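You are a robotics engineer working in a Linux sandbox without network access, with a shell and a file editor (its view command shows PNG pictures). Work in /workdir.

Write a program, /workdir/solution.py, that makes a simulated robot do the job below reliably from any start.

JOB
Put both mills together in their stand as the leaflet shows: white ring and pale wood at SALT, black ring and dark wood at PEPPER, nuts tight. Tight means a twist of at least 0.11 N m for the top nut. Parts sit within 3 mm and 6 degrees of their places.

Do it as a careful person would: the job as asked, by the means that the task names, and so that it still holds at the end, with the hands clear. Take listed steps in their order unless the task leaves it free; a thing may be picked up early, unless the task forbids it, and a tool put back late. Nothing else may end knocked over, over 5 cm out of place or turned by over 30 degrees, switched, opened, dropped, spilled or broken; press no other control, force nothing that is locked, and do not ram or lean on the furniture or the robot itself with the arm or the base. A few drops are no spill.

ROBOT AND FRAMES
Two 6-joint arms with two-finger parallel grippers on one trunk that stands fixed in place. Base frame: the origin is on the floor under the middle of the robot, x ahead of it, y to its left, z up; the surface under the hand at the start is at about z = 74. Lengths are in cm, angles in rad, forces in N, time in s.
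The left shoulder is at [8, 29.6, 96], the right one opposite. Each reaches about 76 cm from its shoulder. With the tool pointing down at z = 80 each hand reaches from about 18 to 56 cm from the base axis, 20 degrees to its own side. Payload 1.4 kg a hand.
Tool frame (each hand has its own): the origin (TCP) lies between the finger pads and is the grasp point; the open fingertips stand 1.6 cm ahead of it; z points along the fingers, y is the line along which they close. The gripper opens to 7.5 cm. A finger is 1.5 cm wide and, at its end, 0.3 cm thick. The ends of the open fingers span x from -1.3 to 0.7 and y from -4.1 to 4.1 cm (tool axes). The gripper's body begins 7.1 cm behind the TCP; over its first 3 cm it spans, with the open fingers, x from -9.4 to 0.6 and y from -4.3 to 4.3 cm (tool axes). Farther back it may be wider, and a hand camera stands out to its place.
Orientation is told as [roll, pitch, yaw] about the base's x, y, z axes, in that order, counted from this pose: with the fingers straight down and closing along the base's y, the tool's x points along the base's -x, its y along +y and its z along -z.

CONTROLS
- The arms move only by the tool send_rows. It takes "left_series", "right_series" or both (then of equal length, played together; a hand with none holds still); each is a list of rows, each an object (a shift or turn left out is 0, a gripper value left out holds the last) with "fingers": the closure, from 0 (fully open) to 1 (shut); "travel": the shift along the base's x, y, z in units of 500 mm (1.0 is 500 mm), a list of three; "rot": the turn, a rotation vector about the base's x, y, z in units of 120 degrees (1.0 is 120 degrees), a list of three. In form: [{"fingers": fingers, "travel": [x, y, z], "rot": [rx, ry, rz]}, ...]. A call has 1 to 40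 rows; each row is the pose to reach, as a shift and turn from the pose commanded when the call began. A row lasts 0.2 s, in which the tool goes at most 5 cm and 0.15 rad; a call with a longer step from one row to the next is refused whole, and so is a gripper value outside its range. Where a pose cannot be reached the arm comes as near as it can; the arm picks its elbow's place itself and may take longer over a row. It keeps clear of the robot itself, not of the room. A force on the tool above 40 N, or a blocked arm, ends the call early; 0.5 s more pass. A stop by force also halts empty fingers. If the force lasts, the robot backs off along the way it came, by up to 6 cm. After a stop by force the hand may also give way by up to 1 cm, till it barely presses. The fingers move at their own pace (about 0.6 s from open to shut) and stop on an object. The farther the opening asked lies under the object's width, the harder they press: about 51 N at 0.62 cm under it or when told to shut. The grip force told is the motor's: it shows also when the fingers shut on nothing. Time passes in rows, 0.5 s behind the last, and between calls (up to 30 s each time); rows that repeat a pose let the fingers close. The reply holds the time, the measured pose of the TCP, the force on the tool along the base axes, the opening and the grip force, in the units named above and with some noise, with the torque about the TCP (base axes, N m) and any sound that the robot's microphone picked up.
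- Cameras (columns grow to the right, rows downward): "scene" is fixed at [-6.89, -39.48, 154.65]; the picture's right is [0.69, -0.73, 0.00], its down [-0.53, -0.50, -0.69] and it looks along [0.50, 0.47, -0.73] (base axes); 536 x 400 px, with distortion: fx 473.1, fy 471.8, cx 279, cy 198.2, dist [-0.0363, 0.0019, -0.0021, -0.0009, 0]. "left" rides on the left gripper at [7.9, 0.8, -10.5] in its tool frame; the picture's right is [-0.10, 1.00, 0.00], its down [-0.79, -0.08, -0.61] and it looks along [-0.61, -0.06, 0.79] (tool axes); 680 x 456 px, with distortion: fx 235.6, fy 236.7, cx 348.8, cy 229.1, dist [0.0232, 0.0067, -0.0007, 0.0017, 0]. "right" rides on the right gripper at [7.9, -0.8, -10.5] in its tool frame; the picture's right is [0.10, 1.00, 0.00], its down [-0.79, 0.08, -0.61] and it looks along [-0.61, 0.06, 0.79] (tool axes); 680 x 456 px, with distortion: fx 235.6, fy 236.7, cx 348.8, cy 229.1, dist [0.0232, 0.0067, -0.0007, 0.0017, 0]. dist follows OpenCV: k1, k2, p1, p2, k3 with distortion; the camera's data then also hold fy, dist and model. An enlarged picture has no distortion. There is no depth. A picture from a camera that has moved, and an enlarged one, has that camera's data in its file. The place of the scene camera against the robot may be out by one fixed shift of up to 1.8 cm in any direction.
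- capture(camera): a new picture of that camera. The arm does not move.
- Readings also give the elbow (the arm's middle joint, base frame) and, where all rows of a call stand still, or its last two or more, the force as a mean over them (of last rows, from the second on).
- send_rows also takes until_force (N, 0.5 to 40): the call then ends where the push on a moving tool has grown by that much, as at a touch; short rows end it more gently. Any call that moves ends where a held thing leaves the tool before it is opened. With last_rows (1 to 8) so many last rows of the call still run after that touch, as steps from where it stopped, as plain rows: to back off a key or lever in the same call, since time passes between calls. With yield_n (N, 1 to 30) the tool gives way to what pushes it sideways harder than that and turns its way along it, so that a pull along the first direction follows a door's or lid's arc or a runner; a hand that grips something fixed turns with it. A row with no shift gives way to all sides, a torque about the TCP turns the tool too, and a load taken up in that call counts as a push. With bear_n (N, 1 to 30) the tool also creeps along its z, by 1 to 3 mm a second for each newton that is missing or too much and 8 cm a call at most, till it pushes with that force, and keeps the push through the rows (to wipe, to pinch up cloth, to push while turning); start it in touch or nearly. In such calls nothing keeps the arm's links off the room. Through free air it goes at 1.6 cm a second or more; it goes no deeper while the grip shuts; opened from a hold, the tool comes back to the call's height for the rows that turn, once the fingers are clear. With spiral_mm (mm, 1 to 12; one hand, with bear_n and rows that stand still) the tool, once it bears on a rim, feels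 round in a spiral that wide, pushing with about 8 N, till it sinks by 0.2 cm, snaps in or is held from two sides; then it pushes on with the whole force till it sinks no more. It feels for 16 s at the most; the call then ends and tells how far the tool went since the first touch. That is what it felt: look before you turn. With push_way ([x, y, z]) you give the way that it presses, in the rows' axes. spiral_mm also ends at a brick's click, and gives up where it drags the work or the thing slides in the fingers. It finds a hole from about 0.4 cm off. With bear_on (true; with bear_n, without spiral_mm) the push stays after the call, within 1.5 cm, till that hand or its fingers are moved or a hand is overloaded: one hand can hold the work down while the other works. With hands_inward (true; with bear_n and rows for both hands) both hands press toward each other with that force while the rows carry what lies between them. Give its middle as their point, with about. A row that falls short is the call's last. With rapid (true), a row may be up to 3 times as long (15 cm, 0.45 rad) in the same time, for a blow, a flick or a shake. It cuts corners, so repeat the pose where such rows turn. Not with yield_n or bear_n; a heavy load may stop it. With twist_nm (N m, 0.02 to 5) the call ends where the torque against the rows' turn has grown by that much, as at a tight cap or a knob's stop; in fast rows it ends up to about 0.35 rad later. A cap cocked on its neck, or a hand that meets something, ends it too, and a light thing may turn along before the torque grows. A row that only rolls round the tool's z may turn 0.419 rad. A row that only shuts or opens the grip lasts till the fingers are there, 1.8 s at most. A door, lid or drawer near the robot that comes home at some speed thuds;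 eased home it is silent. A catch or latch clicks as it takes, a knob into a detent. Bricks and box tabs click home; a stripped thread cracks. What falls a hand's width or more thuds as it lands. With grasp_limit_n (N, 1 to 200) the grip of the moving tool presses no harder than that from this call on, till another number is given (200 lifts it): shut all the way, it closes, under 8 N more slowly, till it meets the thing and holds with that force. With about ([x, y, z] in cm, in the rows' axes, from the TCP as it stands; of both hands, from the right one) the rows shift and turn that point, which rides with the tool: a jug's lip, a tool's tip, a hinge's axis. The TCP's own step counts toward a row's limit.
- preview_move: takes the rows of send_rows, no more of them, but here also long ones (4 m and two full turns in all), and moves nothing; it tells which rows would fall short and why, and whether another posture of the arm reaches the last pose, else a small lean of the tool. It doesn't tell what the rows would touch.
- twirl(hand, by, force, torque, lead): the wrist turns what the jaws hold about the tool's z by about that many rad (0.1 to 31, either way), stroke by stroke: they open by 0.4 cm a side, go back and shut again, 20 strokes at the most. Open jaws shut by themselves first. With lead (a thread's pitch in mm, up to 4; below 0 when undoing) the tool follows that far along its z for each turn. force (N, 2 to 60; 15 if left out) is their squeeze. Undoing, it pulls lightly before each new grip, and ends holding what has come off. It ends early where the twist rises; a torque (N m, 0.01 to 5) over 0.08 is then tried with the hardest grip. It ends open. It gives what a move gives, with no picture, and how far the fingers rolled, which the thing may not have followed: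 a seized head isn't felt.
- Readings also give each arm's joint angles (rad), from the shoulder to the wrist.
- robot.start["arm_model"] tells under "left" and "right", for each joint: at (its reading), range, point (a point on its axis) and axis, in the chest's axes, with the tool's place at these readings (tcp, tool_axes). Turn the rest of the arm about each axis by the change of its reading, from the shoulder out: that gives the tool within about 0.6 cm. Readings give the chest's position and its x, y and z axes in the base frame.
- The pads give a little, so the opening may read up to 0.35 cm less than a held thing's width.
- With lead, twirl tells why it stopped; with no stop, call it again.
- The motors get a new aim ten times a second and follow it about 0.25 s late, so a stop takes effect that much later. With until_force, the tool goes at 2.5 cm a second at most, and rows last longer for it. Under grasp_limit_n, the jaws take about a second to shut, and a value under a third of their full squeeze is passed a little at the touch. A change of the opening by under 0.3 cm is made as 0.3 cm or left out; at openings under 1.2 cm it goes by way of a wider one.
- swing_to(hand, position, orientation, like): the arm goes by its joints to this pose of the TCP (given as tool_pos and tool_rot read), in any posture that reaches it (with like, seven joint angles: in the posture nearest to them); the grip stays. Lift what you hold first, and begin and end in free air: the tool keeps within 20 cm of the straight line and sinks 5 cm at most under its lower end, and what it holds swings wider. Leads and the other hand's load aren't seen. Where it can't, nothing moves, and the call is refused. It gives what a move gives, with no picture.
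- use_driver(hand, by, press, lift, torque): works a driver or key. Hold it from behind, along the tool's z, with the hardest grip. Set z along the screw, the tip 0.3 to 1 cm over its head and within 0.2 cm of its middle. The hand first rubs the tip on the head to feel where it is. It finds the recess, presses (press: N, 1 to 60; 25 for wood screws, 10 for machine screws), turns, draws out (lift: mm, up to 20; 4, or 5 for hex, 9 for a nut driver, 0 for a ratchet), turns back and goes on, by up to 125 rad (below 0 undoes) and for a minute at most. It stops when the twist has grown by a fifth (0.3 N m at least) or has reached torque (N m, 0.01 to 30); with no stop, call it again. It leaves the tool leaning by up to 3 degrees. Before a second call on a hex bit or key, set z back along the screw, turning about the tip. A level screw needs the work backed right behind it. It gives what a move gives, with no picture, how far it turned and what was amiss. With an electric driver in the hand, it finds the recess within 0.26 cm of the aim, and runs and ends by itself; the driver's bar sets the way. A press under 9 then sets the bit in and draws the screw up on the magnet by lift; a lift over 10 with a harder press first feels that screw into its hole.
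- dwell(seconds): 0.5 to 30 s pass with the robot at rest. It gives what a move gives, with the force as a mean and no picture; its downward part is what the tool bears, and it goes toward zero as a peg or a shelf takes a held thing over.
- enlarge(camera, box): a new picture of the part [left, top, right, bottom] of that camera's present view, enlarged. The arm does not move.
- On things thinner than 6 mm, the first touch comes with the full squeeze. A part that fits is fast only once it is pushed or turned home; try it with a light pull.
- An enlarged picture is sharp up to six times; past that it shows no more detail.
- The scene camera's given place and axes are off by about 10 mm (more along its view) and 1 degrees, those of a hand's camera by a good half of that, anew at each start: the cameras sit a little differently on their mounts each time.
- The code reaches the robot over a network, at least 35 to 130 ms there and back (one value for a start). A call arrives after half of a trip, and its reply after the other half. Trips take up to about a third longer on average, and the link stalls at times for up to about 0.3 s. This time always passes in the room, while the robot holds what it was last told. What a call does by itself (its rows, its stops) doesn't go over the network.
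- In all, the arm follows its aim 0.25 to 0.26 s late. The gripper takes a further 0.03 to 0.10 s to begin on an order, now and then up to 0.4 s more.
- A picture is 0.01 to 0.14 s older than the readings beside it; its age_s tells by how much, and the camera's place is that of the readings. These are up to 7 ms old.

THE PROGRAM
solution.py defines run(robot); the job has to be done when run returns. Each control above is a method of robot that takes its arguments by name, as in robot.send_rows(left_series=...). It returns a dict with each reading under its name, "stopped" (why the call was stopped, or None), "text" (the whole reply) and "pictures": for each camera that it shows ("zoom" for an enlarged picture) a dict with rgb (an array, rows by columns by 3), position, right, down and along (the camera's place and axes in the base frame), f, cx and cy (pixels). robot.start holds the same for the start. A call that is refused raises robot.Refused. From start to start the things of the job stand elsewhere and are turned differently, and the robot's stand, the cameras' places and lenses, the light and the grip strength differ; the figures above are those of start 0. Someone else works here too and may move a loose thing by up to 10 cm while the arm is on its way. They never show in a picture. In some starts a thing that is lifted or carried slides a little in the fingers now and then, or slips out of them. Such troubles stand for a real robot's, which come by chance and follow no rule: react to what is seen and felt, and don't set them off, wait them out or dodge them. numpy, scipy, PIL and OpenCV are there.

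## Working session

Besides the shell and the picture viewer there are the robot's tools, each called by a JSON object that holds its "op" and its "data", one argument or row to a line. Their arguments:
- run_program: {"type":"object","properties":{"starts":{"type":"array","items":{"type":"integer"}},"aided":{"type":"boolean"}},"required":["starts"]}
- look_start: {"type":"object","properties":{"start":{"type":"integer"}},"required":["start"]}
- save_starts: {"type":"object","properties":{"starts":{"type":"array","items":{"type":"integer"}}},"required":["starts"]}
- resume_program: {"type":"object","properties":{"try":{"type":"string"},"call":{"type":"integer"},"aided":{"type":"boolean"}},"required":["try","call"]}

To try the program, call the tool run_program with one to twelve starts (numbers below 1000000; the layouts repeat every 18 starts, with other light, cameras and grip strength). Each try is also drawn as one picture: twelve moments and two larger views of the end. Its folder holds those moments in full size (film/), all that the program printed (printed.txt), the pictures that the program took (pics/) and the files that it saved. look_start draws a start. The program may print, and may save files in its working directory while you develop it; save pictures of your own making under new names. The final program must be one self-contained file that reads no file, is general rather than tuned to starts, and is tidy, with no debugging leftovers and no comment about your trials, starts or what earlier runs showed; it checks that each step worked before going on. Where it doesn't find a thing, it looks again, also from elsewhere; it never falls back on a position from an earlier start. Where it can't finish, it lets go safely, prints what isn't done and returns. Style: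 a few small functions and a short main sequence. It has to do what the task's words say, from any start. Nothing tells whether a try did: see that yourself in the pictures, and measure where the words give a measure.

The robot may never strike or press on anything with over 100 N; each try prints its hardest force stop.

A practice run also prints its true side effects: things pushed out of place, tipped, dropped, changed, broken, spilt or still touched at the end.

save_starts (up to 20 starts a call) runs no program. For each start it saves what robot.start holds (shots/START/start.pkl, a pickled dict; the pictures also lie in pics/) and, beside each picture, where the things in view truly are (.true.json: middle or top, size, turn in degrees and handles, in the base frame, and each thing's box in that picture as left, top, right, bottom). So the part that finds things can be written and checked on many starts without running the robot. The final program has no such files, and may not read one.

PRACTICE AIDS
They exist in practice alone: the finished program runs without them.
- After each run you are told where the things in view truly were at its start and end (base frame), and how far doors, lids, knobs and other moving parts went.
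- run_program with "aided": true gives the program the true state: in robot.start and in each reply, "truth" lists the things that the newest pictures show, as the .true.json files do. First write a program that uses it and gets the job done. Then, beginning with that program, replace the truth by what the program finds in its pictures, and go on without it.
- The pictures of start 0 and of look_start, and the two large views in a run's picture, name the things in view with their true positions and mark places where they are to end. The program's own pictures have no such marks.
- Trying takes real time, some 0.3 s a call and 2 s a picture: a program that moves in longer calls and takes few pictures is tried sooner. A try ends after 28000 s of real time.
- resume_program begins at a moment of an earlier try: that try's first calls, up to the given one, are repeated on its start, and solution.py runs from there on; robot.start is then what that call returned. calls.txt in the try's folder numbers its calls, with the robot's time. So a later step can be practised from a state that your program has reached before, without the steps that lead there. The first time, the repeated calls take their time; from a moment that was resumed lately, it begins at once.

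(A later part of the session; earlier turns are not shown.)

```bash
cd /workdir; cat src/30_vision.py src/40_calib.py src/50_plan.py
```

```text
# ---------------------------------------------------------------- fitting outlines to pictures

def camera_pose(picture):
    T = shift(*picture["position"])
    T[:3, :3] = Rotation.from_matrix(np.transpose([picture[k] for k in ("right", "down", "along")])).as_matrix()
    return T


def blur(image, sigma):
    return cv2.GaussianBlur(image, (0, 0), sigma)


def sample(image, pixels, outside=0.0):
    """The image at pixel positions (an array of rows x columns x 2), interpolated."""
    return cv2.remap(image, pixels.astype(np.float32), None, cv2.INTER_LINEAR, borderValue=(outside,) * 3)


def tints(rgb):
    """Colours in units of how much the table's own colour varies."""
    red, green, blue = np.moveaxis(np.log(rgb + 8), -1, 0)
    return np.stack([(green - red) / 0.04, (green - blue) / 0.09, green / 0.8], -1)


class View:
    """A picture, with the pose of its camera and the fingers of both hands as they then were."""

    def __init__(self, picture, pose, arm):
        self.rgb = np.asarray(picture["rgb"], np.float32)
        self.f, self.centre = picture["f"], np.array([picture["cx"], picture["cy"]])
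        self.pose, self.size, self.table_tint = pose, np.array(self.rgb.shape[1::-1]), arm.table_tint
        self.fingers = [(Fingers(hand.width), hand.pose) for hand in (arm, arm.other)]
        red, green, blue = np.moveaxis(self.rgb, -1, 0)
        self.features = blur(np.dstack([(red + green + blue) / 3, 1.5 * (red - green), 0.7 * (green - blue)]), 0.8)

    @property
    def eye(self):
        return self.pose[:3, 3]

    def project(self, points):
        local = carry(inv(self.pose), points)
        return self.centre + self.f * local[..., :2] / np.maximum(local[..., 2:], 0.1)

    def rays(self, pixels):
        local = np.concatenate([(pixels - self.centre) / self.f, np.ones(pixels.shape[:-1] + (1,))], -1)
        return local @ self.pose[:3, :3].T

    def at_height(self, pixels, z):
        rays = self.rays(pixels)
        return self.eye + rays * ((z - self.eye[2]) / np.minimum(rays[..., 2], -1e-3))[..., None]

    def shows(self, pixels, border=4):
        return np.all((pixels > border) & (pixels < self.size - 1 - border), -1)

    def covered(self):
        """1 where the picture shows something other than the table, else 0."""
        return (norm(tints(blur(self.rgb, 1.3)) - self.table_tint, axis=-1) > 1.2).astype(np.float32)

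    def edge_field(self, tolerance):
        """Direction of the edges within the tolerance (pixels) as cosine and sine of twice their angle."""
        smooth = blur(self.features, 0.5 + tolerance / 4)
        dy, dx = np.gradient(smooth, axis=(0, 1))
        xx, yy, xy = (blur((a * b).sum(-1), tolerance / 2) for a, b in ((dx, dx), (dy, dy), (dx, dy)))
        return np.dstack([xx - yy, 2 * xy]) / (xx + yy + (6 / (1 + tolerance / 2)) ** 2)[..., None]


class Trace:
    """The visible edges of a shape at the pose T in a view, and how they move with a small change of T."""

    def __init__(self, view, shape, T, hiders=()):
        eye = carry(inv(T), view.eye[None])[0]
        self.scale = view.f / max(carry(inv(view.pose) @ T, shape.middle[None])[0, 2], 1.0)
        points, tangents, brighter = shape.edges(eye, max(5 / self.scale, shape.spacing))
        world = carry(T, points)
        keep = view.shows(view.project(world))
        for hider, place in hiders:
            keep &= ~hider.hides(carry(inv(place), view.eye[None])[0], carry(inv(place), world), 0.12)
        self.visible = keep.mean() if len(keep) else 0.0
        points, tangents, brighter, world = points[keep], tangents[keep], brighter[keep], world[keep]
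        self.points, self.pixels = points, view.project(world)

        def flow(direction):
            return (view.project(world + 1e-3 * direction @ T[:3, :3].T) - self.pixels) * 1e3

        self.along = unit(flow(tangents))
        self.normals = self.along[:, ::-1] * [1, -1]
        self.polarity = np.sign(np.round((flow(brighter) * self.normals).sum(-1), 3))
        self.flows = np.stack([flow(a) for a in np.eye(3)] + [flow(np.cross(a, points)) for a in np.eye(3)], -1)
        self.slopes = np.einsum("nk,nkj->nj", self.normals, self.flows)

    def peaks(self, view, reach):
        """Edges across the trace within reach: their offsets in pixels and strengths from 0 to 1."""
        offsets = np.arange(-reach - 2, reach + 2.1)
        lines = self.pixels[:, None] + offsets[:, None] * self.normals[:, None]
        values = np.mean([sample(view.features, lines + k * self.along[:, None], np.nan) for k in (-1.5, 0, 1.5)], 0)
        change = np.nan_to_num(values[:, 2:] - values[:, :-2]) / 2
        power = norm(change, axis=-1)
        before, here, after = power[:, :-2], power[:, 1:-1], power[:, 2:]
        where = offsets[2:-2] + np.clip(0.5 * (before - after) / (before - 2 * here + after - 1e-6), -0.5, 0.5)
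        proper = (here >= before) & (here > after) & (change[:, 1:-1, 0] * self.polarity[:, None] >= 0)
        return where, proper * here ** 2 / (here ** 2 + 2.0 ** 2)


def seek(view, shape, T, cov, hiders):
    """Slides the shape's outline over the picture, and tries its two most uncertain other changes, as far as
    cov allows. Returns the pose that best meets edges, and how near that is in pixels."""
    trace = Trace(view, shape, T, hiders)
    if len(trace.pixels) < 12:
        return T, 0.0
    flow = trace.flows.mean(0)
    slide = flow @ cov @ flow.T + np.eye(2)
    gain = cov @ flow.T @ inv(slide)
    root = np.linalg.cholesky(cov - gain @ flow @ cov + 1e-12 * np.eye(6))
    _, sizes, modes = np.linalg.svd(trace.slopes @ root / np.sqrt(len(trace.pixels)), full_matrices=False)
    tolerance = float(np.clip(max(sizes[0] / 4, sizes[1] / 2, norm(sizes[2:])), 1.5, 9))
    stride = int(max(1, tolerance * 0.7))
    rx, ry = (np.clip(3.5 * np.sqrt(np.diag(slide)), 4, 220) // stride * stride).astype(int)
    field = np.pad(view.edge_field(tolerance), ((ry, ry), (rx, rx), (0, 0)))
    shifts = np.dstack(np.meshgrid(np.arange(-rx, rx + 1, stride), np.arange(-ry, ry + 1, stride)))
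    unlikely = np.einsum("abi,ij,abj->ab", shifts, inv(slide), shifts)
    points, normals = trace.points[::len(trace.points) // 80 + 1], trace.normals[::len(trace.points) // 80 + 1]
    directions = np.c_[normals[:, 0] ** 2 - normals[:, 1] ** 2, 2 * normals.prod(1)].astype(np.float32)
    counts = np.minimum(np.round(1.5 * sizes[:2] / tolerance - 0.3), (6, 3))
    best = (-np.inf, T)
    for amounts in grid(*(np.arange(-n, n + 1) * 3 / (n + 0.5) for n in counts)):
        change = root @ modes[:2].T @ amounts
        pixels = np.clip(view.project(carry(T @ from_twist(change), points)).round().astype(int), 0, view.size - 1)
        score = sum(field[v:v + 2 * ry + 1:stride, u:u + 2 * rx + 1:stride] @ direction
                    for (u, v), direction in zip(pixels, directions))
        score = score / len(points) - 0.004 * (unlikely + amounts @ amounts)
        if score.max() > best[0]:
            best = score.max(), T @ from_twist(change + gain @ shifts.reshape(-1, 2)[score.argmax()])
    return best[1], tolerance


class Fit:
    """The pose of a shape that lays its outline on the picture's edges, starting from the pose T whose
    uncertainty (shift and turn in its own axes) is cov. quality is the share of the outline that was met."""

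    def __init__(self, view, shape, T, cov, hiders=()):
        self.pose, self.cov, self.information, self.quality, self.visible = T, cov, np.zeros((6, 6)), 0.0, 0.0
        pose, tolerance = seek(view, shape, T, cov, hiders)
        for width in np.geomspace(max(1.5 * tolerance, 1.0), 0.8, 5):
            trace = Trace(view, shape, pose, hiders)
            if len(trace.pixels) < 12:
                return
            where, strength = trace.peaks(view, int(3 * width + 2))
            noise = max(width, 0.012 * trace.scale) ** 2 * max(1.0, len(where) / 60)
            before, step = to_twist(inv(T) @ pose), np.zeros(6)
            for _ in range(6):
                share = strength * np.exp(-0.5 * ((where - (trace.slopes @ step)[:, None]) / width) ** 2)
                share /= share.sum(1, keepdims=True) + 0.1
                information = (trace.slopes.T * share.sum(1)) @ trace.slopes / noise
                pull = trace.slopes.T @ (share * where).sum(1) / noise - inv(cov) @ before
                step = np.linalg.solve(information + inv(cov), pull)
            pose = pose @ from_twist(step)
        near = abs(where - (trace.slopes @ step)[:, None]) < max(1.2, 0.025 * trace.scale)
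        self.pose, self.information, self.cov = pose, information, inv(information + inv(cov))
        self.quality, self.visible = (strength * near).max(1).mean(), trace.visible


def spread(*deviations):
    return np.diag(np.square(np.hstack(deviations)))


def loose(pose, pivot, shifts, turns):
    """The uncertainty of a pose that may be shifted along the pivot's axes and turned about them."""
    lever = adjoint(inv(pose) @ pivot)
    return lever @ spread(shifts, turns) @ lever.T


class Guess:
    """Where a shape is thought to be. depth is how far off one picture may put it along the line of sight."""
    MET = 0.55

    def __init__(self, shape, pose, cov, depth=0.05):
        self.shape, self.pose, self.cov, self.depth, self.qualities = shape, pose, cov, depth, []

    @property
    def middle(self):
        return carry(self.pose, self.shape.middle[None])[0]

    @property
    def seen(self):
        return max(self.qualities) > self.MET


def measure(views, guesses, hiders):
    """Corrects the guesses so that they fit the views; hiders(view, guess) tells what may be in the way.
    The first view's camera is trusted. Each further one may be a little off, by the same for all guesses."""
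    size, cov = 6 * len(guesses), block_diag(*[guess.cov for guess in guesses])
    for view in views:
        anchor, doubt = shift(*guesses[0].middle), 0.01 if view is views[0] else 1.0
        cov = block_diag(cov[:size, :size], doubt ** 2 * spread([0.25] * 3, [0.005] * 3))
        for k, guess in enumerate(guesses):
            slope = np.c_[np.eye(size)[6 * k:6 * k + 6], adjoint(inv(guess.pose) @ anchor)]
            sight = np.r_[guess.depth * unit(guess.middle - view.eye) @ guess.pose[:3, :3], 0, 0, 0]
            prior = slope @ cov @ slope.T + np.outer(sight, sight) + spread([0.01] * 3, [0.001] * 3)
            fit = Fit(view, guess.shape, guess.pose, prior, hiders(view, guess))
            guess.qualities.append(fit.quality)
            if fit.quality > Guess.MET:
                gain = cov @ slope.T @ inv(prior)
                *changes, offset = from_twist((gain @ to_twist(inv(guess.pose) @ fit.pose)).reshape(-1, 6))
                cov = cov - gain @ (prior - fit.cov) @ gain.T
                view.pose = anchor @ inv(anchor @ offset) @ view.pose
                for other, change in zip(guesses, changes):
                    other.pose = other.pose @ change


# ---------------------------------------------------------------- calibration

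def measure_mount(arm):
    """Finds how the camera sits on the hand from its pictures of the fingers, and the table's colour in it."""
    arm.table_tint = np.median(tints(arm.enlarge(np.array([0.5, 0.25]), 0.4).rgb), axis=(0, 1))
    turn = adjoint(shift(*arm.mount[:3, 3]))
    cov = turn @ spread([0.55] * 3, [0.009] * 3) @ turn.T
    for width in (2.6, 6.0, 4.0):
        arm.open_to(width)
        view = arm.look(carry(arm.pose, np.array([[-0.3, 0, 0.6]]))[0], 0.67 * (width + 3.5))
        fit = Fit(view, Fingers(arm.width), arm.pose, cov)
        if fit.quality > 0.6:
            arm.mount = inv(fit.pose) @ view.pose
            cov = fit.cov + spread([0.02] * 3, [0.001] * 3)


class Calibration:
    """Works out the errors of both arms' readings, and where the stand is, from pictures of the stand. It also
    collects the table's colours beside it."""
    NOISE = spread([0.03] * 3, [0.0008] * 3)

    def __init__(self, arms, stand):
        self.arms, self.sights, self.tints = arms, [], {side: [] for side in SHOULDERS}
        self.mean = np.r_[stand[:2, 3], yaw_of(stand), ERROR_MEAN, ERROR_MEAN]
        self.deviation = np.r_[3.0, 3.0, 0.1, ERROR_SPREAD, ERROR_SPREAD]
        self.x, self.cov = self.mean.copy(), spread(self.deviation)

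    def errors(self, x, side):
        return x[3:].reshape(2, -1)[int(side == "right")]

    def stand(self, x=None):
        x = self.x if x is None else x
        return shift(x[0], x[1], TABLE + STAND.HEIGHT) @ spin(2, x[2])

    def stand_from_tool(self, x, side, reading, slack):
        return inv(true_pose(side, reading, self.errors(x, side), slack)) @ self.stand(x)

    def observe(self, arm):
        """Takes one more picture of the stand into account; tells whether the stand was where it should be."""
        state, back = (arm.side, arm.reading, arm.slack), inv(self.stand()) @ arm.pose
        slope = jacobian(lambda x: to_twist(back @ self.stand_from_tool(x, *state)), self.x)
        noise = adjoint(back) @ self.NOISE @ adjoint(back).T
        doubt = slope @ self.cov @ slope.T + 9 * noise
        view = arm.look(self.stand()[:3, 3], 19 + 3 * np.sqrt(np.trace(doubt[:3, :3])))
        fit = Fit(view, STAND, self.stand(), doubt, view.fingers)
        fit = Fit(view, STAND, fit.pose, spread([0.15] * 3, [0.015] * 3), view.fingers)
        if fit.quality < 0.72 or fit.visible < 0.6:
            return False
        self.sights.append((*state, inv(fit.pose) @ arm.pose, inv(np.linalg.cholesky(fit.cov + noise))))
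        self.solve()
        beside = view.project(carry(fit.pose, grid(np.arange(-15, 16.0), [-10, -9, 9, 10], [-STAND.HEIGHT])))
        self.tints[arm.side] += list(tints(sample(view.rgb, beside[None]))[0, view.shows(beside)])
        return True

    def solve(self):
        groups = [(side, *map(np.array, zip(*[s[1:] for s in self.sights if s[0] == side])))
                  for side in {s[0] for s in self.sights}]

        def misfit(z):
            x = self.mean + z * self.deviation
            rows = [np.einsum("nij,nj->ni", whiten, to_twist(seen @ self.stand_from_tool(x, side, reading, slack)))
                    for side, reading, slack, seen, whiten in groups]
            return np.r_[np.concatenate(rows).ravel(), z]

        result = least_squares(misfit, (self.x - self.mean) / self.deviation, loss="soft_l1", f_scale=2.5, max_nfev=6)
        self.x = self.mean + result.x * self.deviation
        self.cov = inv(result.jac.T @ result.jac) * np.outer(self.deviation, self.deviation)
        for arm in self.arms:
            arm.errors = self.errors(self.x, arm.side)


def calibration_poses(arm, stand, count):
    """Poses high over the table that show the stand, in postures as different as can be."""
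    heading = np.arctan2(*(stand - SHOULDERS[arm.side])[1::-1])
    turn, reach, z, aim, tilt, roll = np.random.default_rng(0).uniform(
        [-0.35, 25, 95, -1.0, -0.1, -0.2], [0.35, 58, 102, 1.0, 0.8, 0.2], (4000, 6)).T
    places = np.c_[SHOULDERS[arm.side][:2] + reach[:, None] * np.c_[np.cos(heading + turn), np.sin(heading + turn)], z]
    poses = hand_pose(places, heading + turn + aim, tilt) @ spin(2, roll)
    q, room = joint_room(arm, poses)
    x, y, depth = carry(inv(poses @ arm.mount), stand[None])[:, 0].T
    good = (room > 1) & (abs(x / depth) < 0.6) & (abs(y / depth + 0.48) < 0.2) & (depth > 0)
    good &= (poses @ arm.mount)[:, 2, 3] - stand[2] > 0.55 * depth
    poses, q = poses[good], q[good] * [2, 1, 1, 1, 1, 0.7]
    chosen = [norm(q - q.mean(0), axis=1).argmin()]
    while len(chosen) < count:
        chosen.append(norm(q[:, None] - q[chosen], axis=-1).min(1).argmax())
    return poses[chosen]


# ---------------------------------------------------------------- keeping clear of things

def hand_balls(width):
    """Balls (x, y, z, radius in the tool's frame) that cover the fingers, the gripper's body and the camera."""
    fingers, balls = Fingers(width), []
    for z in (1.45, 0.4, -0.8, -2.0, -3.3, -4.6, -5.8):
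        back, thickness = fingers.back(z), fingers.thickness(z)
        faces = fingers.half + np.array([0.15, thickness - 0.15] if thickness > 0.6 else [thickness / 2])
        balls.append(grid(np.linspace(0.47, back + 0.15, int(2 - back / 1.4)), np.r_[faces, -faces], [z], [0.15]))
    balls += [grid(np.linspace(-9, 0.2, 7), np.linspace(-4.2, 4.2, 7), [-6.7], [0.4]),
              grid(np.linspace(-8.2, -0.6, 3), np.linspace(-3.2, 3.2, 3), [-8.6], [1.6]),
              grid([-4.39], [0], [-12.5, -15.5, -18.5], [3.6]),
              grid([0.5, 2.5, 4.5, 6.5], [0], [-11.7], [1.1]),
              grid([8.6], [-0.8, 0.8], [-11.4], [1.6])]
    return np.vstack(balls)


def arm_balls(side, q):
    """Balls along the forearm and the wrist."""
    elbow, wrist, swivel = (frame[..., None, :3, 3] for frame in joint_frames(side, q)[2:5])
    centres = np.concatenate([elbow + (wrist - elbow) * np.linspace(0, 1, 6)[:, None], swivel], -2)
    return np.concatenate([centres, np.full(centres.shape[:-1] + (1,), 4.5)], -1)


def placed_balls(poses, balls):
    centres = carry(poses, balls[:, :3])
    return np.concatenate([centres, np.broadcast_to(balls[:, 3:], centres.shape[:-1] + (1,))], -1)


def block(T, half):
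    """A box about the pose T as planes (outward normal, distance)."""
    normals = np.vstack([T[:3, :3].T, -T[:3, :3].T])
    return np.c_[normals, normals @ T[:3, 3] + np.r_[half, half]]


BEAM = block(shift(4.75, 0, 81), (11.75, 45.5, 7))
TRUNK = [[-6, 0, 4, 200], [6, 30, 7, 102], [6, -30, 7, 102]]


class Obstacles:
    """Upright posts (x, y, radius, top), convex blocks, balls and the table."""

    def __init__(self, posts, blocks, balls):
        self.posts, self.blocks, self.balls = np.reshape(posts, (-1, 4)), blocks, np.reshape(balls, (-1, 4))

    def distance(self, balls, table=True):
        """The least gap for each set of balls. The table is known so well that it needs hardly any."""
        centres, radii = balls[..., :3].astype(np.float32), balls[..., 3]
        gap = np.full(radii.shape, np.inf)
        for x, y, radius, top in self.posts:
            beside, above = np.hypot(centres[..., 0] - x, centres[..., 1] - y) - radius, centres[..., 2] - top
            gap = np.minimum(gap, np.where((beside > 0) & (above > 0), np.hypot(beside, above), np.maximum(beside, above)))
        for planes in self.blocks:
            gap = np.minimum(gap, (centres @ planes[:, :3].T - planes[:, 3]).max(-1))
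        low, high = centres.reshape(-1, 3).min(0), centres.reshape(-1, 3).max(0)
        for ball in self.balls:
            if norm(np.clip(ball[:3], low, high) - ball[:3]) < ball[3] + 12:
                gap = np.minimum(gap, norm(centres - ball[:3], axis=-1) - ball[3])
        over_table = centres[..., 2] - radii - TABLE if table else np.inf
        return np.minimum(gap - radii, np.where(over_table > 0.15, over_table + 2.5, over_table)).min(-1)


def joint_room(arm, poses):
    """Joint angles for the poses, and how far these are from the arm's limits (about in cm; negative: beyond)."""
    q, stretch = joint_angles(arm.side, arm.as_read(poses))
    return q, np.minimum(stretch - 0.3, 15 * (np.minimum(q - JOINT_LOW, JOINT_HIGH - q).min(-1) - 0.04))


def clearance(arm, poses, balls, obstacles, q=None):
    q = joint_angles(arm.side, poses)[0] if q is None else q
    return obstacles.distance(np.concatenate([placed_balls(poses, balls), arm_balls(arm.side, q)], -2))


def swing(arm, start, end, step=1.5):
    """Poses from start (left out) to end with the joints turning evenly."""
    q = arm.joints_for(np.array([start, end]))
    fine = q[0] + np.linspace(0, 1, 13)[:, None] * (q[1] - q[0])
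    tools = joint_frames(arm.side, fine)[-1]
    legs = displacement(tools[:-1], tools[1:])
    count = int(12 * max(norm(legs[:, :3], axis=1).max() / step, norm(legs[:, 3:], axis=1).max() / (0.035 * step))) + 1
    q = q[0] + np.linspace(0, 1, count + 1)[1:, None] * (q[1] - q[0])
    return arm.pose_at(q)


def stopovers(arm, T):
    """The pose T and poses in reach above it and towards the shoulder."""
    back = unit((SHOULDERS[arm.side] - T[:3, 3]) * [1, 1, 0])
    heights = [T[2, 3] + 5] + [z for z in (92, 98, 104, 110) if z > T[2, 3] + 7]
    steps = np.array([np.r_[back * pull + UP * (z - T[2, 3]), 0, 0, 0] for z in heights for pull in (0, 5, 12, 22)])
    poses = displaced(T, steps)
    return [T, *poses[joint_room(arm, poses)[1] > 0]]


def find_way(arm, goal, balls, obstacles):
    """A clear way from the tool's pose to the goal as a list of corners, or None. The gap to the obstacles has to
    grow away from both ends, up to a margin that is as wide as can be had."""
    start = arm.pose
    ends = np.array([start, goal])
    at_ends, known = clearance(arm, ends, balls, obstacles), {}
    outs, ins = stopovers(arm, start), stopovers(arm, goal)

    def is_clear(a, b, margin, slope):
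        key = (a.tobytes(), b.tobytes())
        if key not in known:
            poses = swing(arm, a, b)
            known[key] = clearance(arm, poses, balls, obstacles), norm(poses[:, None, :3, 3] - ends[:, :3, 3], axis=-1)
        gaps, away = known[key]
        return np.all(gaps >= np.minimum(margin, (at_ends - 0.25 + slope * away).min(1)))

    ways = sorted(([start, a, b, goal] for a in outs for b in ins),
                  key=lambda way: norm(np.diff([T[:3, 3] for T in way], axis=0), axis=1).sum())
    for margin, slope in ((7.0, 0.3), (3.0, 0.1), (1.2, 0.1)):
        for way in ways:
            if all(is_clear(way[k], way[k + 1], margin, slope) for k in (0, 2, 1)):
                return [T for k, T in enumerate(way) if k == 0 or T is not way[k - 1]]
    return None


def travel(arm, goal, balls, obstacles):
    """Goes to the goal round the obstacles; tells whether it got there."""
    way = find_way(arm, goal, balls, obstacles)
    if way is None:
        return False
    legs = [swing(arm, a, b, 3.0 if norm(a[:3, 3] - b[:3, 3]) > 12 else 2.0) for a, b in zip(way, way[1:])]
    return not arm.follow(np.concatenate([np.concatenate([leg, leg[-1:]]) for leg in legs])[:-1])
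```

```bash
cd /workdir; cat src/60_parts.py src/70_bench.py src/74_survey.py src/78_choose.py
```

```text
# ---------------------------------------------------------------- the parts and the ways to hold them

class Hold:
    """A way to hold a part: at a height over its foot, by a point of the tool, with the fingers at an angle to its
    axis (0 is from its top) and the camera towards its foot unless flipped. pose is the part's in the tool's frame."""

    def __init__(self, height, point, angle, flip, cost):
        self.point, self.cost = np.array(point), cost
        self.pose = inv(hand_pose(UP * height, 0.0, rad(angle)) @ spin(2, flip) @ shift(*-self.point))


class Kind:
    """A kind of part. It goes into the mill with the main hold, where it is so wide, at one of the angles, the best
    first; the spare hold is for taking it when it has fallen over. Three heights of its foot in the mill: at entry
    it meets the mill, at gate it has to go into a close fit, and at seat it is home."""

    def __init__(self, name, shape, force, width, main, angles, spare, entry, gate, seat):
        self.name, self.shape, self.force, self.entry, self.gate, self.seat = name, shape, force, entry, gate, seat
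        self.width, self.opening = width, min(FULL_OPENING, width + 2.4)
        heights = np.linspace(0, shape.height, int(shape.height / 0.8) + 1)
        self.balls = np.array([[0, 0, z, np.interp(z, *shape.profile.T[::-1])] for z in heights])
        self.mill_holds = [Hold(*main, angle, 0.0, 0.1 * rank) for rank, angle in enumerate(angles)]
        others = [Hold(*place, angle, flip, cost + 0.003 * angle) for place, cost in ((main, 0.6), (spare, 0.9))
                  for flip in (0.0, np.pi) for angle in (45, 55, 62, 69, 76, 90, 110, 135, 160)]
        self.holds = self.mill_holds + [hold for hold in others if self.clears_palm(hold)]

    def clears_palm(self, hold):
        x, _, z = carry(hold.pose, self.balls[:, :3]).T
        return not np.any((z < Fingers.BASE + 0.4) & (x > -9.8) & (x < 1.0))


TIP = 90.4
KINDS = SPINDLES, RINGS, BARRELS, HEADS, NUTS = (
    Kind("spindle", SPINDLE, 30, 0.5, (9.5, (-0.2, 0, 0.3)), (40, 30, 50, 20, 58), (4.5, (0, 0, 0.8)), 76.0, 76.0, 75.2),
    Kind("ring", RING, 15, 3.65, (1.2, (0, 0, 1.0)), (45, 38, 30, 49), (0.4, (0, 0, 1.0)), TIP, None, 76.3),
    Kind("barrel", BARREL, 30, 5.1, (8.8, (-0.4, 0, 0)), (45, 52, 38, 58, 30, 20), (1.1, (-0.4, 0, 0)), TIP, 77.9, 76.0),
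    Kind("head", HEAD, 25, 5.1, (2.3, (-0.2, 0, 0.4)), (38, 45, 30, 20, 50), (2.6, (0, 0, 0.8)), TIP, TIP, 85.0),
    Kind("nut", NUT, 20, 2.07, (1.25, (0, 0, 0.9)), (25, 32, 18, 38, 44, 48), (0.65, (0, 0, 0.9)), TIP, TIP, 89.4))
COLOURED = (RINGS, BARRELS, HEADS)


class Part:
    """A part, with the pose of its foot; pale is None for those that are alike in both mills."""

    def __init__(self, kind, pale, pose):
        self.kind, self.pale, self.pose = kind, pale, pose

    @property
    def foot(self):
        return self.pose[:3, 3]

    @property
    def middle(self):
        return carry(self.pose, self.kind.shape.middle[None])[0]

    @property
    def stands(self):
        return self.pose[2, 2] > 0.97

    def posts(self):
        if not self.stands:
            balls = placed_balls(self.pose, self.kind.balls)
            return [[x, y, r, z + r] for x, y, z, r in balls[np.r_[1:len(balls):2, -1]]]
        x, y, z = self.foot
        if self.kind is SPINDLES:
            return [[x, y, 1.75, z + 2.9], [x, y, 0.4, z + SPINDLE.height]]
        return [[x, y, self.kind.shape.radius, z + self.kind.shape.height]]


def resting(shape, pose, play):
    """A guess for a shape that rests on something level and may have been shifted by about play."""
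    level = abs(pose[2, 2]) > 0.97
    turns = (0.003, 0.003, 0.03) if level else (0.03, 0.03, 0.25 * play)
    return Guess(shape, pose, loose(pose, shift(*carry(pose, shape.heart[None])[0]), (play, play, 0.08), turns))


# ---------------------------------------------------------------- the bench

class Mill:
    def __init__(self, name, pale):
        self.name, self.pale, self.socket, self.parts, self.tight = name, pale, None, {}, False


NO_LEAFLET = block(shift(100, 0, TABLE), (20, 100, 27))


class Bench:
    """The robot and all that is known about the things on the table."""

    def __init__(self, robot):
        self.link = Link(robot)
        self.arms, self.mills = self.link.arms, [Mill("salt", True), Mill("pepper", False)]
        self.parts, self.stand, self.leaflet, self.table = [], None, NO_LEAFLET, None
        self.known, self.current = False, None

    def socket(self, mill):
        return carry(self.stand, mill.socket[None])[0]

    def in_mill(self, mill, height):
        """The pose of a part in the mill with its foot at that height."""
        return shift(*self.socket(mill)[:2], height) @ spin(2, yaw_of(self.stand))

    def over_stand(self, point):
        return np.all(abs(carry(inv(self.stand), point[None])[0, :2]) < STAND.HALF)

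    def unheld(self):
        return [part for part in self.parts if all(part is not arm.held for arm in self.arms)]

    def loose(self, kind):
        return [part for part in self.parts if part.kind is kind and all(part is not mill.parts.get(kind) for mill in self.mills)]

    def missing(self):
        return [kind for kind in KINDS if sum(part.kind is kind for part in self.parts) < len(self.mills)]

    def is_new(self, part):
        twins = [known for known in self.parts if known.kind is part.kind and known.pale == part.pale]
        return len(twins) < 1 + (part.pale is None) and all(norm(known.middle - part.middle) > 1.8 for known in self.parts)

    def outlines(self):
        """For each known thing, points whose hull holds it."""
        corners, circle = grid([-1, 1], [-1, 1], [-1, 1]), carry(spin(2, rad(np.arange(0, 360, 45))), np.eye(3)[:1])[:, 0]
        things = [carry(self.stand @ shift(z=-1), corners * np.r_[np.add(STAND.HALF, 0.4), 1.2])]
        if self.leaflet is not NO_LEAFLET:
            inner = np.linalg.lstsq(self.leaflet[:6, :3], self.leaflet[:6, 3], rcond=None)[0] + self.leaflet[0, :3] * 5 - UP * 8
            things.append(HalfspaceIntersection(self.leaflet * [1, 1, 1, -1], inner).intersections)
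        for part in self.parts:
            profile = part.kind.shape.profile
            for piece in (profile[:7], profile[7:]) if part.kind is SPINDLES else (profile,):
                things.append(carry(part.pose, np.vstack([(r + 0.5) * circle + (z + up) * UP for r, z in piece for up in (-0.3, 0.3)])))
        return things

    def obstacles(self, without=(), arm_at=None):
        """The things on the table, and the arm and its poses given as arm_at."""
        balls = []
        if arm_at:
            arm, poses = arm_at[0], np.reshape(arm_at[1], (-1, 4, 4))
            hand = np.array([[0, 0, -1, 4.5], [-4.4, 0, -8, 7.5], [-4.4, 0, -16, 4.5], [7, 0, -11.4, 3.5]])
            if arm.held:
                hand = np.vstack([hand, placed_balls(arm.in_hand, arm.held.kind.balls[::2])])
            balls = np.concatenate([arm_balls(arm.side, joint_angles(arm.side, poses)[0]), placed_balls(poses, hand)], 1)
        if self.table is None:
            return Obstacles(TRUNK, [self.leaflet, block(shift(50, 0, TABLE), (80, 100, 16))], balls)
        posts = [post for part in self.unheld() if part not in without for post in part.posts()]
        return Obstacles(TRUNK + posts, [BEAM, self.leaflet, block(self.stand @ shift(z=-1), (*STAND.HALF, 1))], balls)

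    def try_to_go(self, arm, goal):
        balls = hand_balls(arm.width)
        if arm.held:
            balls = np.vstack([balls, placed_balls(arm.in_hand, arm.held.kind.balls[1:])])
        return travel(arm, goal, balls, self.obstacles(arm_at=(arm.other, arm.other.pose)))

    def go(self, arm, goal):
        if not self.try_to_go(arm, goal):
            self.try_to_go(arm.other, parking(arm.other))
            if not self.try_to_go(arm, goal):
                raise Trouble(f"the {arm.side} arm did not get through")

    def park(self, arm):
        if norm(displacement(arm.pose, parking(arm))[:3]) > 3:
            self.go(arm, parking(arm))

    def hiders(self, view, guess):
        """The fingers and the other parts, which may stand in the way of the view."""
        others = [part for part in self.parts if view.shows(view.project(part.middle[None]), -300)[0]
                  and not (part.kind.shape is guess.shape and norm(part.middle - guess.middle) < 2)]
        return view.fingers + [(part.kind.shape, part.pose) for part in others]

    def measure(self, views, *guesses):
        measure(views, guesses, self.hiders)


def over_table(arm, outward, reach, z, tilt):
    """The tool's pose at that reach from the shoulder, swung outward by so many degrees."""
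    heading = rad(outward) * np.sign(SHOULDERS[arm.side][1])
    return hand_pose(np.r_[SHOULDERS[arm.side][:2] + reach * np.array([np.cos(heading), np.sin(heading)]), z],
                     heading, rad(tilt))


def parking(arm):
    return over_table(arm, 45, 30, 101, 8)


# ---------------------------------------------------------------- finding things on the table

SURVEY = ((-40, 32, 100, 0), (-32, 48, 101, 20), (0, 48, 101, 20), (5, 28, 100, -4), (32, 48, 101, 20), (55, 28, 100, -4))
CELL = 0.5
CELLS = np.dstack(np.meshgrid(np.arange(0, 115, CELL), np.arange(-90, 90, CELL)))


def glance(bench, arm, place):
    """Two pictures of the table from one of the survey's places."""
    bench.park(arm.other)
    bench.go(arm, over_table(arm, *place))
    return [arm.enlarge(np.array([across, 0.0]), 0.544) for across in (0.3, 0.71)]


def bare_map(views, z):
    """For each cell at that height: from 1 where all the views show the table behind it to -1 where none does."""
    total, count = np.zeros((2, *CELLS.shape[:2]), np.float32)
    for view in views:
        pixels = view.project(np.dstack([CELLS, np.full(CELLS.shape[:2], z)]))
        total += view.shows(pixels) * (1 - 2 * sample(view.covered(), pixels))
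        count += view.shows(pixels)
    return total / np.maximum(count, 1)


def match(bare, inside, outside, yaws):
    """Where on the map the points inside are covered and those outside are bare: score up to 1, and pose."""
    best, half = (-1.0, None), int(norm(outside, axis=1).max() / CELL) + 1
    for yaw in yaws:
        pattern = np.zeros((2 * half + 1, 2 * half + 1), np.float32)
        for points, weight in ((inside, -0.5), (outside, 0.5)):
            columns, rows = (points @ spin(2, yaw)[:2, :2].T / CELL + half).round().astype(int).T
            np.add.at(pattern, (rows, columns), weight / len(points))
        _, score, _, (column, row) = cv2.minMaxLoc(cv2.filter2D(bare, -1, pattern, borderType=cv2.BORDER_CONSTANT))
        if score > best[0]:
            best = score, upright(np.r_[CELLS[row, column], TABLE], yaw)
    return best


def stand_in(views):
    """The stand's rough pose if the views show it, else None."""
    points = grid(np.arange(-14, 14.1, 0.5), np.arange(-8, 8.1, 0.5))
    beyond = (abs(points) - STAND.HALF).max(1)
    score, pose = match(bare_map(views, TABLE + STAND.HEIGHT), points[beyond < -0.6], points[beyond > 1.2], rad(np.arange(0, 180, 5)))
    return shift(z=STAND.HEIGHT) @ pose if score > 0.6 else None


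def ink(view, stand):
    """How much lettering there is beside each of the two sockets."""
    strips = grid(np.arange(-9.75, 10, 0.1), np.arange(-4.6, -2.4, 0.1), [0]).reshape(2, -1, 3)
    grey = sample(view.features[..., 0], view.project(carry(stand, strips)))
    return np.maximum(0.9 - grey / np.percentile(grey, 75, axis=1, keepdims=True), 0).mean(1)


def find_stand(bench):
    """Looks for the stand. The salt mill's socket is the one with the shorter word."""
    for place in SURVEY:
        for arm in bench.arms:
            rough = stand_in(glance(bench, arm, place))
            if rough is None:
                continue
            view, cov = arm.look(rough[:3, 3], 24), spread([1.5] * 3, 0.05, 0.05, 0.07)
            first = Fit(view, STAND, rough, cov, view.fingers)
            fit = max((Fit(view, STAND, first.pose @ spin(2, turn), cov / 16, view.fingers) for turn in (0, np.pi)),
                      key=lambda fit: fit.quality + 3 * ink(view, fit.pose).sum())
            if fit.quality > 0.72 and fit.visible > 0.85:
                bench.mills[0].socket, bench.mills[1].socket = STAND.SOCKETS[np.argsort(ink(view, fit.pose))]
                return arm, upright(view.at_height(view.project(fit.pose[None, :3, 3]), rough[2, 3])[0], yaw_of(fit.pose))
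    raise Trouble("the stand was not found")


def calibrate(bench):
    """Finds the stand and measures both arms against it."""
    finder, stand = find_stand(bench)
    calibration = Calibration(bench.arms, stand)
    calibration.observe(finder)
    for arm in (finder, finder.other):
        bench.park(arm.other)
        seen = 0
        for pose in calibration_poses(arm, calibration.stand()[:3, 3], 14):
            seen += seen < 8 and bench.try_to_go(arm, pose) and calibration.observe(arm)
        if seen < 5:
            raise Trouble(f"the {arm.side} camera did not see enough of the stand")
        arm.table_tint = np.median(calibration.tints[arm.side], 0)
    bench.stand = calibration.stand()


def leaflet_in(bare):
    """The leaflet, which leans back from a straight foot, as a convex block."""
    face = grid(np.arange(0.5, 6, 0.5), np.arange(-20, 20.1, 0.5))
    front = grid(np.arange(-4, -0.9, 0.5), np.arange(-22, 22.1, 1.0))
    sides = grid(np.arange(-2, 3, 0.5), np.r_[-25:-21.9:0.25, 22:25.1:0.25])
    score, foot = match(bare, face, np.vstack([front, sides]), rad(np.arange(-75, 76, 3)))
    if score < 0.5:
        return NO_LEAFLET
    slope = (foot @ spin(1, rad(25)))[:3, 0]
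    return np.vstack([block(foot @ shift(9.5, 0, 13), (10, 21.5, 14)), np.r_[-slope, 0.5 - slope @ foot[:3, 3]]])


def patches(bench, view):
    """The patches in the view that are neither the table nor a known thing: their middles and areas (cm2)."""
    mask = view.covered().astype(np.uint8)
    for points in bench.outlines():
        if carry(inv(view.pose), points)[:, 2].min() > 1:
            cv2.fillConvexPoly(mask, cv2.convexHull(view.project(points).astype(np.int32)), 0)
    mask = cv2.morphologyEx(mask, cv2.MORPH_OPEN, np.ones((3, 3)))
    _, _, boxes, middles = cv2.connectedComponentsWithStats(cv2.morphologyEx(mask, cv2.MORPH_CLOSE, np.ones((5, 5))))
    whole = view.shows(boxes[:, :2], 1) & view.shows(boxes[:, :2] + boxes[:, 2:4], 1)
    sights, depths = view.at_height(middles, TABLE + 1.5) - view.eye, 1 / norm(view.rays(middles), axis=1)
    areas = boxes[:, 4] * (norm(sights, axis=1) / view.f) ** 2 * depths ** 3
    keep = whole & (areas > 0.6) & (areas < 70) & (norm(sights, axis=1) < 70)
    return list(zip(middles[keep], areas[keep]))


def best_views(views, point, count):
    showing = [view for view in views if view.shows(view.project(point[None]), 25)[0]]
    return sorted(showing, key=lambda view: norm(view.eye - point))[:count]


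def is_pale(view, guess):
    """Whether the part's side that faces the camera is brighter than a dark part would be."""
    toward = carry(inv(guess.pose), view.eye[None])[0]
    angles = np.arctan2(toward[1], toward[0]) + np.linspace(-0.9, 0.9, 7)
    heights = np.linspace(0.3, 0.95, 6) * guess.shape.height
    points = [[r * np.cos(a), r * np.sin(a), z] for z, r in zip(heights, np.interp(heights, *guess.shape.profile.T[::-1]))
              for a in angles]
    colours = sample(view.rgb, view.project(carry(guess.pose, np.array([points]))))
    return np.median(tints(colours)[..., 2]) - view.table_tint[2] > -0.7


def identify(bench, views, view, middle, area, fallen):
    """The missing part that makes that patch of the view, or None. fallen lets it lie in any way."""
    guesses = []
    for kind in bench.missing():
        if not 0.15 < area / (2 * kind.shape.radius * min(kind.shape.height + 1, 4 * kind.shape.radius)) < 1.8:
            continue
        for rest in kind.shape.rests()[:None if fallen else 1]:
            heart = carry(rest, kind.shape.heart[None])[0, 2]
            lift = STAND.HEIGHT * bench.over_stand(view.at_height(middle[None], heart + STAND.HEIGHT)[0])
            spot = np.r_[view.at_height(middle[None], heart + lift)[0, :2], lift]
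            for yaw in rad(np.arange(0, 360, 360 if abs(rest[2, 2]) > 0.97 else 30)):
                guess = resting(kind.shape, upright(spot, yaw) @ rest, 0.3 * kind.shape.radius + 0.2)
                bench.measure([view], guess)
                guesses.append((guess.qualities[0], kind, guess))
    best = (0.62, None)
    for quality, kind, guess in sorted(guesses, key=lambda entry: -entry[0])[:4]:
        if quality > Guess.MET:
            guess, seeing = resting(kind.shape, guess.pose, 0.25), best_views(views, guess.middle, 4)
            bench.measure(seeing or [view], guess)
            score = np.mean(sorted(guess.qualities + [quality])[-3:]) + 0.04 * guess.pose[2, 2]
            if score > best[0]:
                best = score, Part(kind, is_pale(view, guess) if kind in COLOURED else None, guess.pose)
    return best[1]


def gather(bench, views, fallen):
    """Adds the missing parts that the views show to the bench."""
    tried = []
    while bench.missing():
        found = [(view, middle, area, view.at_height(middle[None], TABLE + 1.5)[0])
                 for view in views for middle, area in patches(bench, view)]
        for view, middle, area, spot in sorted(found, key=lambda patch: norm(patch[3] - patch[0].eye)):
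            near = [seen for seen, place in tried if norm(place - spot) < 2]
            if view in near or len(near) > 2:
                continue
            tried.append((view, spot))
            part = identify(bench, views, view, middle, area, fallen)
            if part and bench.is_new(part):
                bench.parts.append(part)
                break
        else:
            return


def recheck_stand(bench, views):
    """Makes sure that the stand is where it was, or finds where it has gone."""
    for pose, play in ((bench.stand, 0.2), (stand_in(views), 1.0)):
        if pose is not None:
            turn = wrap(yaw_of(pose) - yaw_of(bench.stand), np.pi)
            guess = Guess(STAND, upright(pose[:3, 3], yaw_of(bench.stand) + turn), spread(play, play, 0.01, 1e-4, 1e-4, play / 12))
            bench.measure(best_views(views, guess.middle, 4), guess)
            if guess.qualities and guess.seen:
                bench.stand = guess.pose if norm(guess.middle - bench.stand[:3, 3]) > 0.4 else bench.stand
                return
    raise Trouble("the stand is gone")


# ---------------------------------------------------------------- choosing holds and places
# A table of ease has an entry for each hold and each of the TURNS of the hand round the part's axis.

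TURNS = rad(np.arange(0, 360, 7.5))
QUARTER, BACK_OFF, LIFT, IMPOSSIBLE = 12, 5.5, 2.5, -9.0


def ease(arm, way, grips, opening, obstacles):
    """How easy it is to take a part along the way with each of the grips (its poses in the tool's frame) and to
    back off at the end with open fingers, judged by the gaps to things and to the arm's limits."""
    poses = way @ spin(2, TURNS)[:, None] @ inv(grips)[:, None, None]
    poses = np.concatenate([poses, poses[:, :, -1:] @ shift(z=-BACK_OFF * np.array([0.5, 1]))], 2)
    table, rows = np.full(poses.shape[:2], IMPOSSIBLE), (poses[..., 0, 2, 2] < 0) & (abs(poses[..., 0, 2, 1]) < 0.2)
    rows &= joint_angles(arm.side, poses)[1].min(-1) > -3
    if rows.any():
        q, room = joint_room(arm, poses[rows])
        rows[rows], q, room = room.min(1) > 0, q[room.min(1) > 0], room[room.min(1) > 0].min(1)
    if rows.any():
        gaps = clearance(arm, poses[rows], hand_balls(opening), obstacles, q).min(1)
        score = 1.6 + 0.3 * np.minimum(room, 2) + np.minimum(gaps, 2.5) - 0.3 * np.minimum(q[:, 0, 5] ** 2, 3)
        table[rows] = np.where(gaps > 0.45, score, IMPOSSIBLE)
    return table


def grips_of(holds):
    return np.array([hold.pose for hold in holds])


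def ease_at(bench, arm, part, place, grips):
    """The ease of taking the part up from that place, or of putting it down there."""
    return ease(arm, shift(z=np.array([LIFT, 0])) @ place, grips, part.kind.opening, bench.obstacles([part]))


def lowest(kind, grip):
    """How low the foot can be taken; with a ring, the spindle's tip would meet the gripper's body."""
    return max(kind.seat, TIP + 0.6 + (grip[2, 3] - Fingers.BASE) / grip[2, 2]) if kind is RINGS else kind.seat


def clockwise_run(table):
    """For each entry, how many follow each other clockwise from it on through which the hand can go."""
    return np.cumprod([np.roll(table, k, -1) > 0 for k in range(19)], 0).sum(0)


def ease_in(bench, arm, part, mill, grips):
    """The ease of putting the part into the mill. A nut has to be given its first turn too."""
    kind, obstacles, tables = part.kind, bench.obstacles([part, *mill.parts.values()]), []
    for grip in grips:
        heights = np.linspace(kind.entry + 2, lowest(kind, grip), 4)
        tables.append(ease(arm, bench.in_mill(mill, heights), grip[None], kind.opening, obstacles)[0])
    if kind is NUTS:
        run = clockwise_run(np.array(tables))
        return np.where(run > 4, tables + 0.15 * np.minimum(run - 11, 0), IMPOSSIBLE)
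    return np.array(tables)


class Move:
    """The best way to carry a part with one grip, given both arms' tables of ease for taking and putting.
    With a period, the hand's turn round the part has to be the same at both ends but for so many entries."""

    def __init__(self, bench, part, takes, puts, place, period=1):
        holds, self.part, self.place = part.kind.holds[:puts.shape[1]], part, place
        takes, puts = takes[:, :len(holds)], np.tile(puts.reshape(2, len(holds), -1, period).max(2), len(TURNS) // period)
        scores = np.minimum(takes, puts) + 0.2 * np.maximum(takes, puts) - np.array([[hold.cost] for hold in holds])
        scores[np.minimum(takes, puts) < 0] = IMPOSSIBLE
        side, hold, turn = np.unravel_index(scores.argmax(), scores.shape)
        self.arm, self.hold, self.score = bench.arms[side], holds[hold], scores.max()
        self.grip = self.hold.pose @ spin(2, -TURNS[turn])

    def __bool__(self):
        return bool(self.score > IMPOSSIBLE)


def free_places(bench, part, near, lying=False):
    """Poses in which the part can stand or lie on the table with room round it, the nearest to the point first."""
    spots = grid(np.arange(22, 64, 5.0), np.arange(-60, 61, 6.0), [0.0])
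    reach = np.min([norm(spots[:, :2] - shoulder[:2], axis=1) for shoulder in SHOULDERS.values()], 0)
    on_table = sample(blur(bench.table, 5 / CELL), (spots[None, :, :2] - CELLS[0, 0]) / CELL)[0] > 0.5
    spots = spots[on_table & (reach > 28) & (reach < 58)]
    spots = spots[np.argsort(norm(spots[:, :2] - near[:2], axis=1))]
    if lying:
        places = (upright(spots[:, None], rad(np.arange(0, 360, 45))) @ part.kind.shape.lying()).reshape(-1, 4, 4)
    else:
        places = shift(*(spots + TABLE * UP).T)
    return places[bench.obstacles([part]).distance(placed_balls(places, part.kind.balls), table=False) > 3]


def best_of(moves, good=5.0):
    """The first good one of the moves, else the best."""
    best = None
    for move in moves:
        if move and move.score > good:
            return move
        if move and (best is None or move.score > best.score):
            best = move
    return best


def choose(bench, part, mill):
    """The next move for the part: into the mill, else to stand where it can be taken for that, else to lie where it
    can be taken to be stood up."""
    def at(place):
        return np.array([ease_at(bench, arm, part, place, grips_of(part.kind.holds)) for arm in bench.arms])

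    here = at(part.pose)
    into = np.array([ease_in(bench, arm, part, mill, grips_of(part.kind.mill_holds)) for arm in bench.arms])
    direct = Move(bench, part, here, into, None, QUARTER if part.kind is SPINDLES else 1)
    if direct:
        return direct
    between, standing = (part.foot + bench.socket(mill)) / 2, []

    def to_stand():
        for place in free_places(bench, part, between)[:30]:
            table = at(place)
            if Move(bench, part, table, into, None).score > 4:
                standing.append(table)
                yield Move(bench, part, here, table, place)

    def to_lie():
        for place in free_places(bench, part, between, lying=True)[:120:3]:
            table = at(place)
            if Move(bench, part, table, np.max(standing, 0), None):
                yield Move(bench, part, here, table, place)

    return best_of(to_stand()) or (best_of(to_lie(), 4.0) if standing and not part.stands else None)
```

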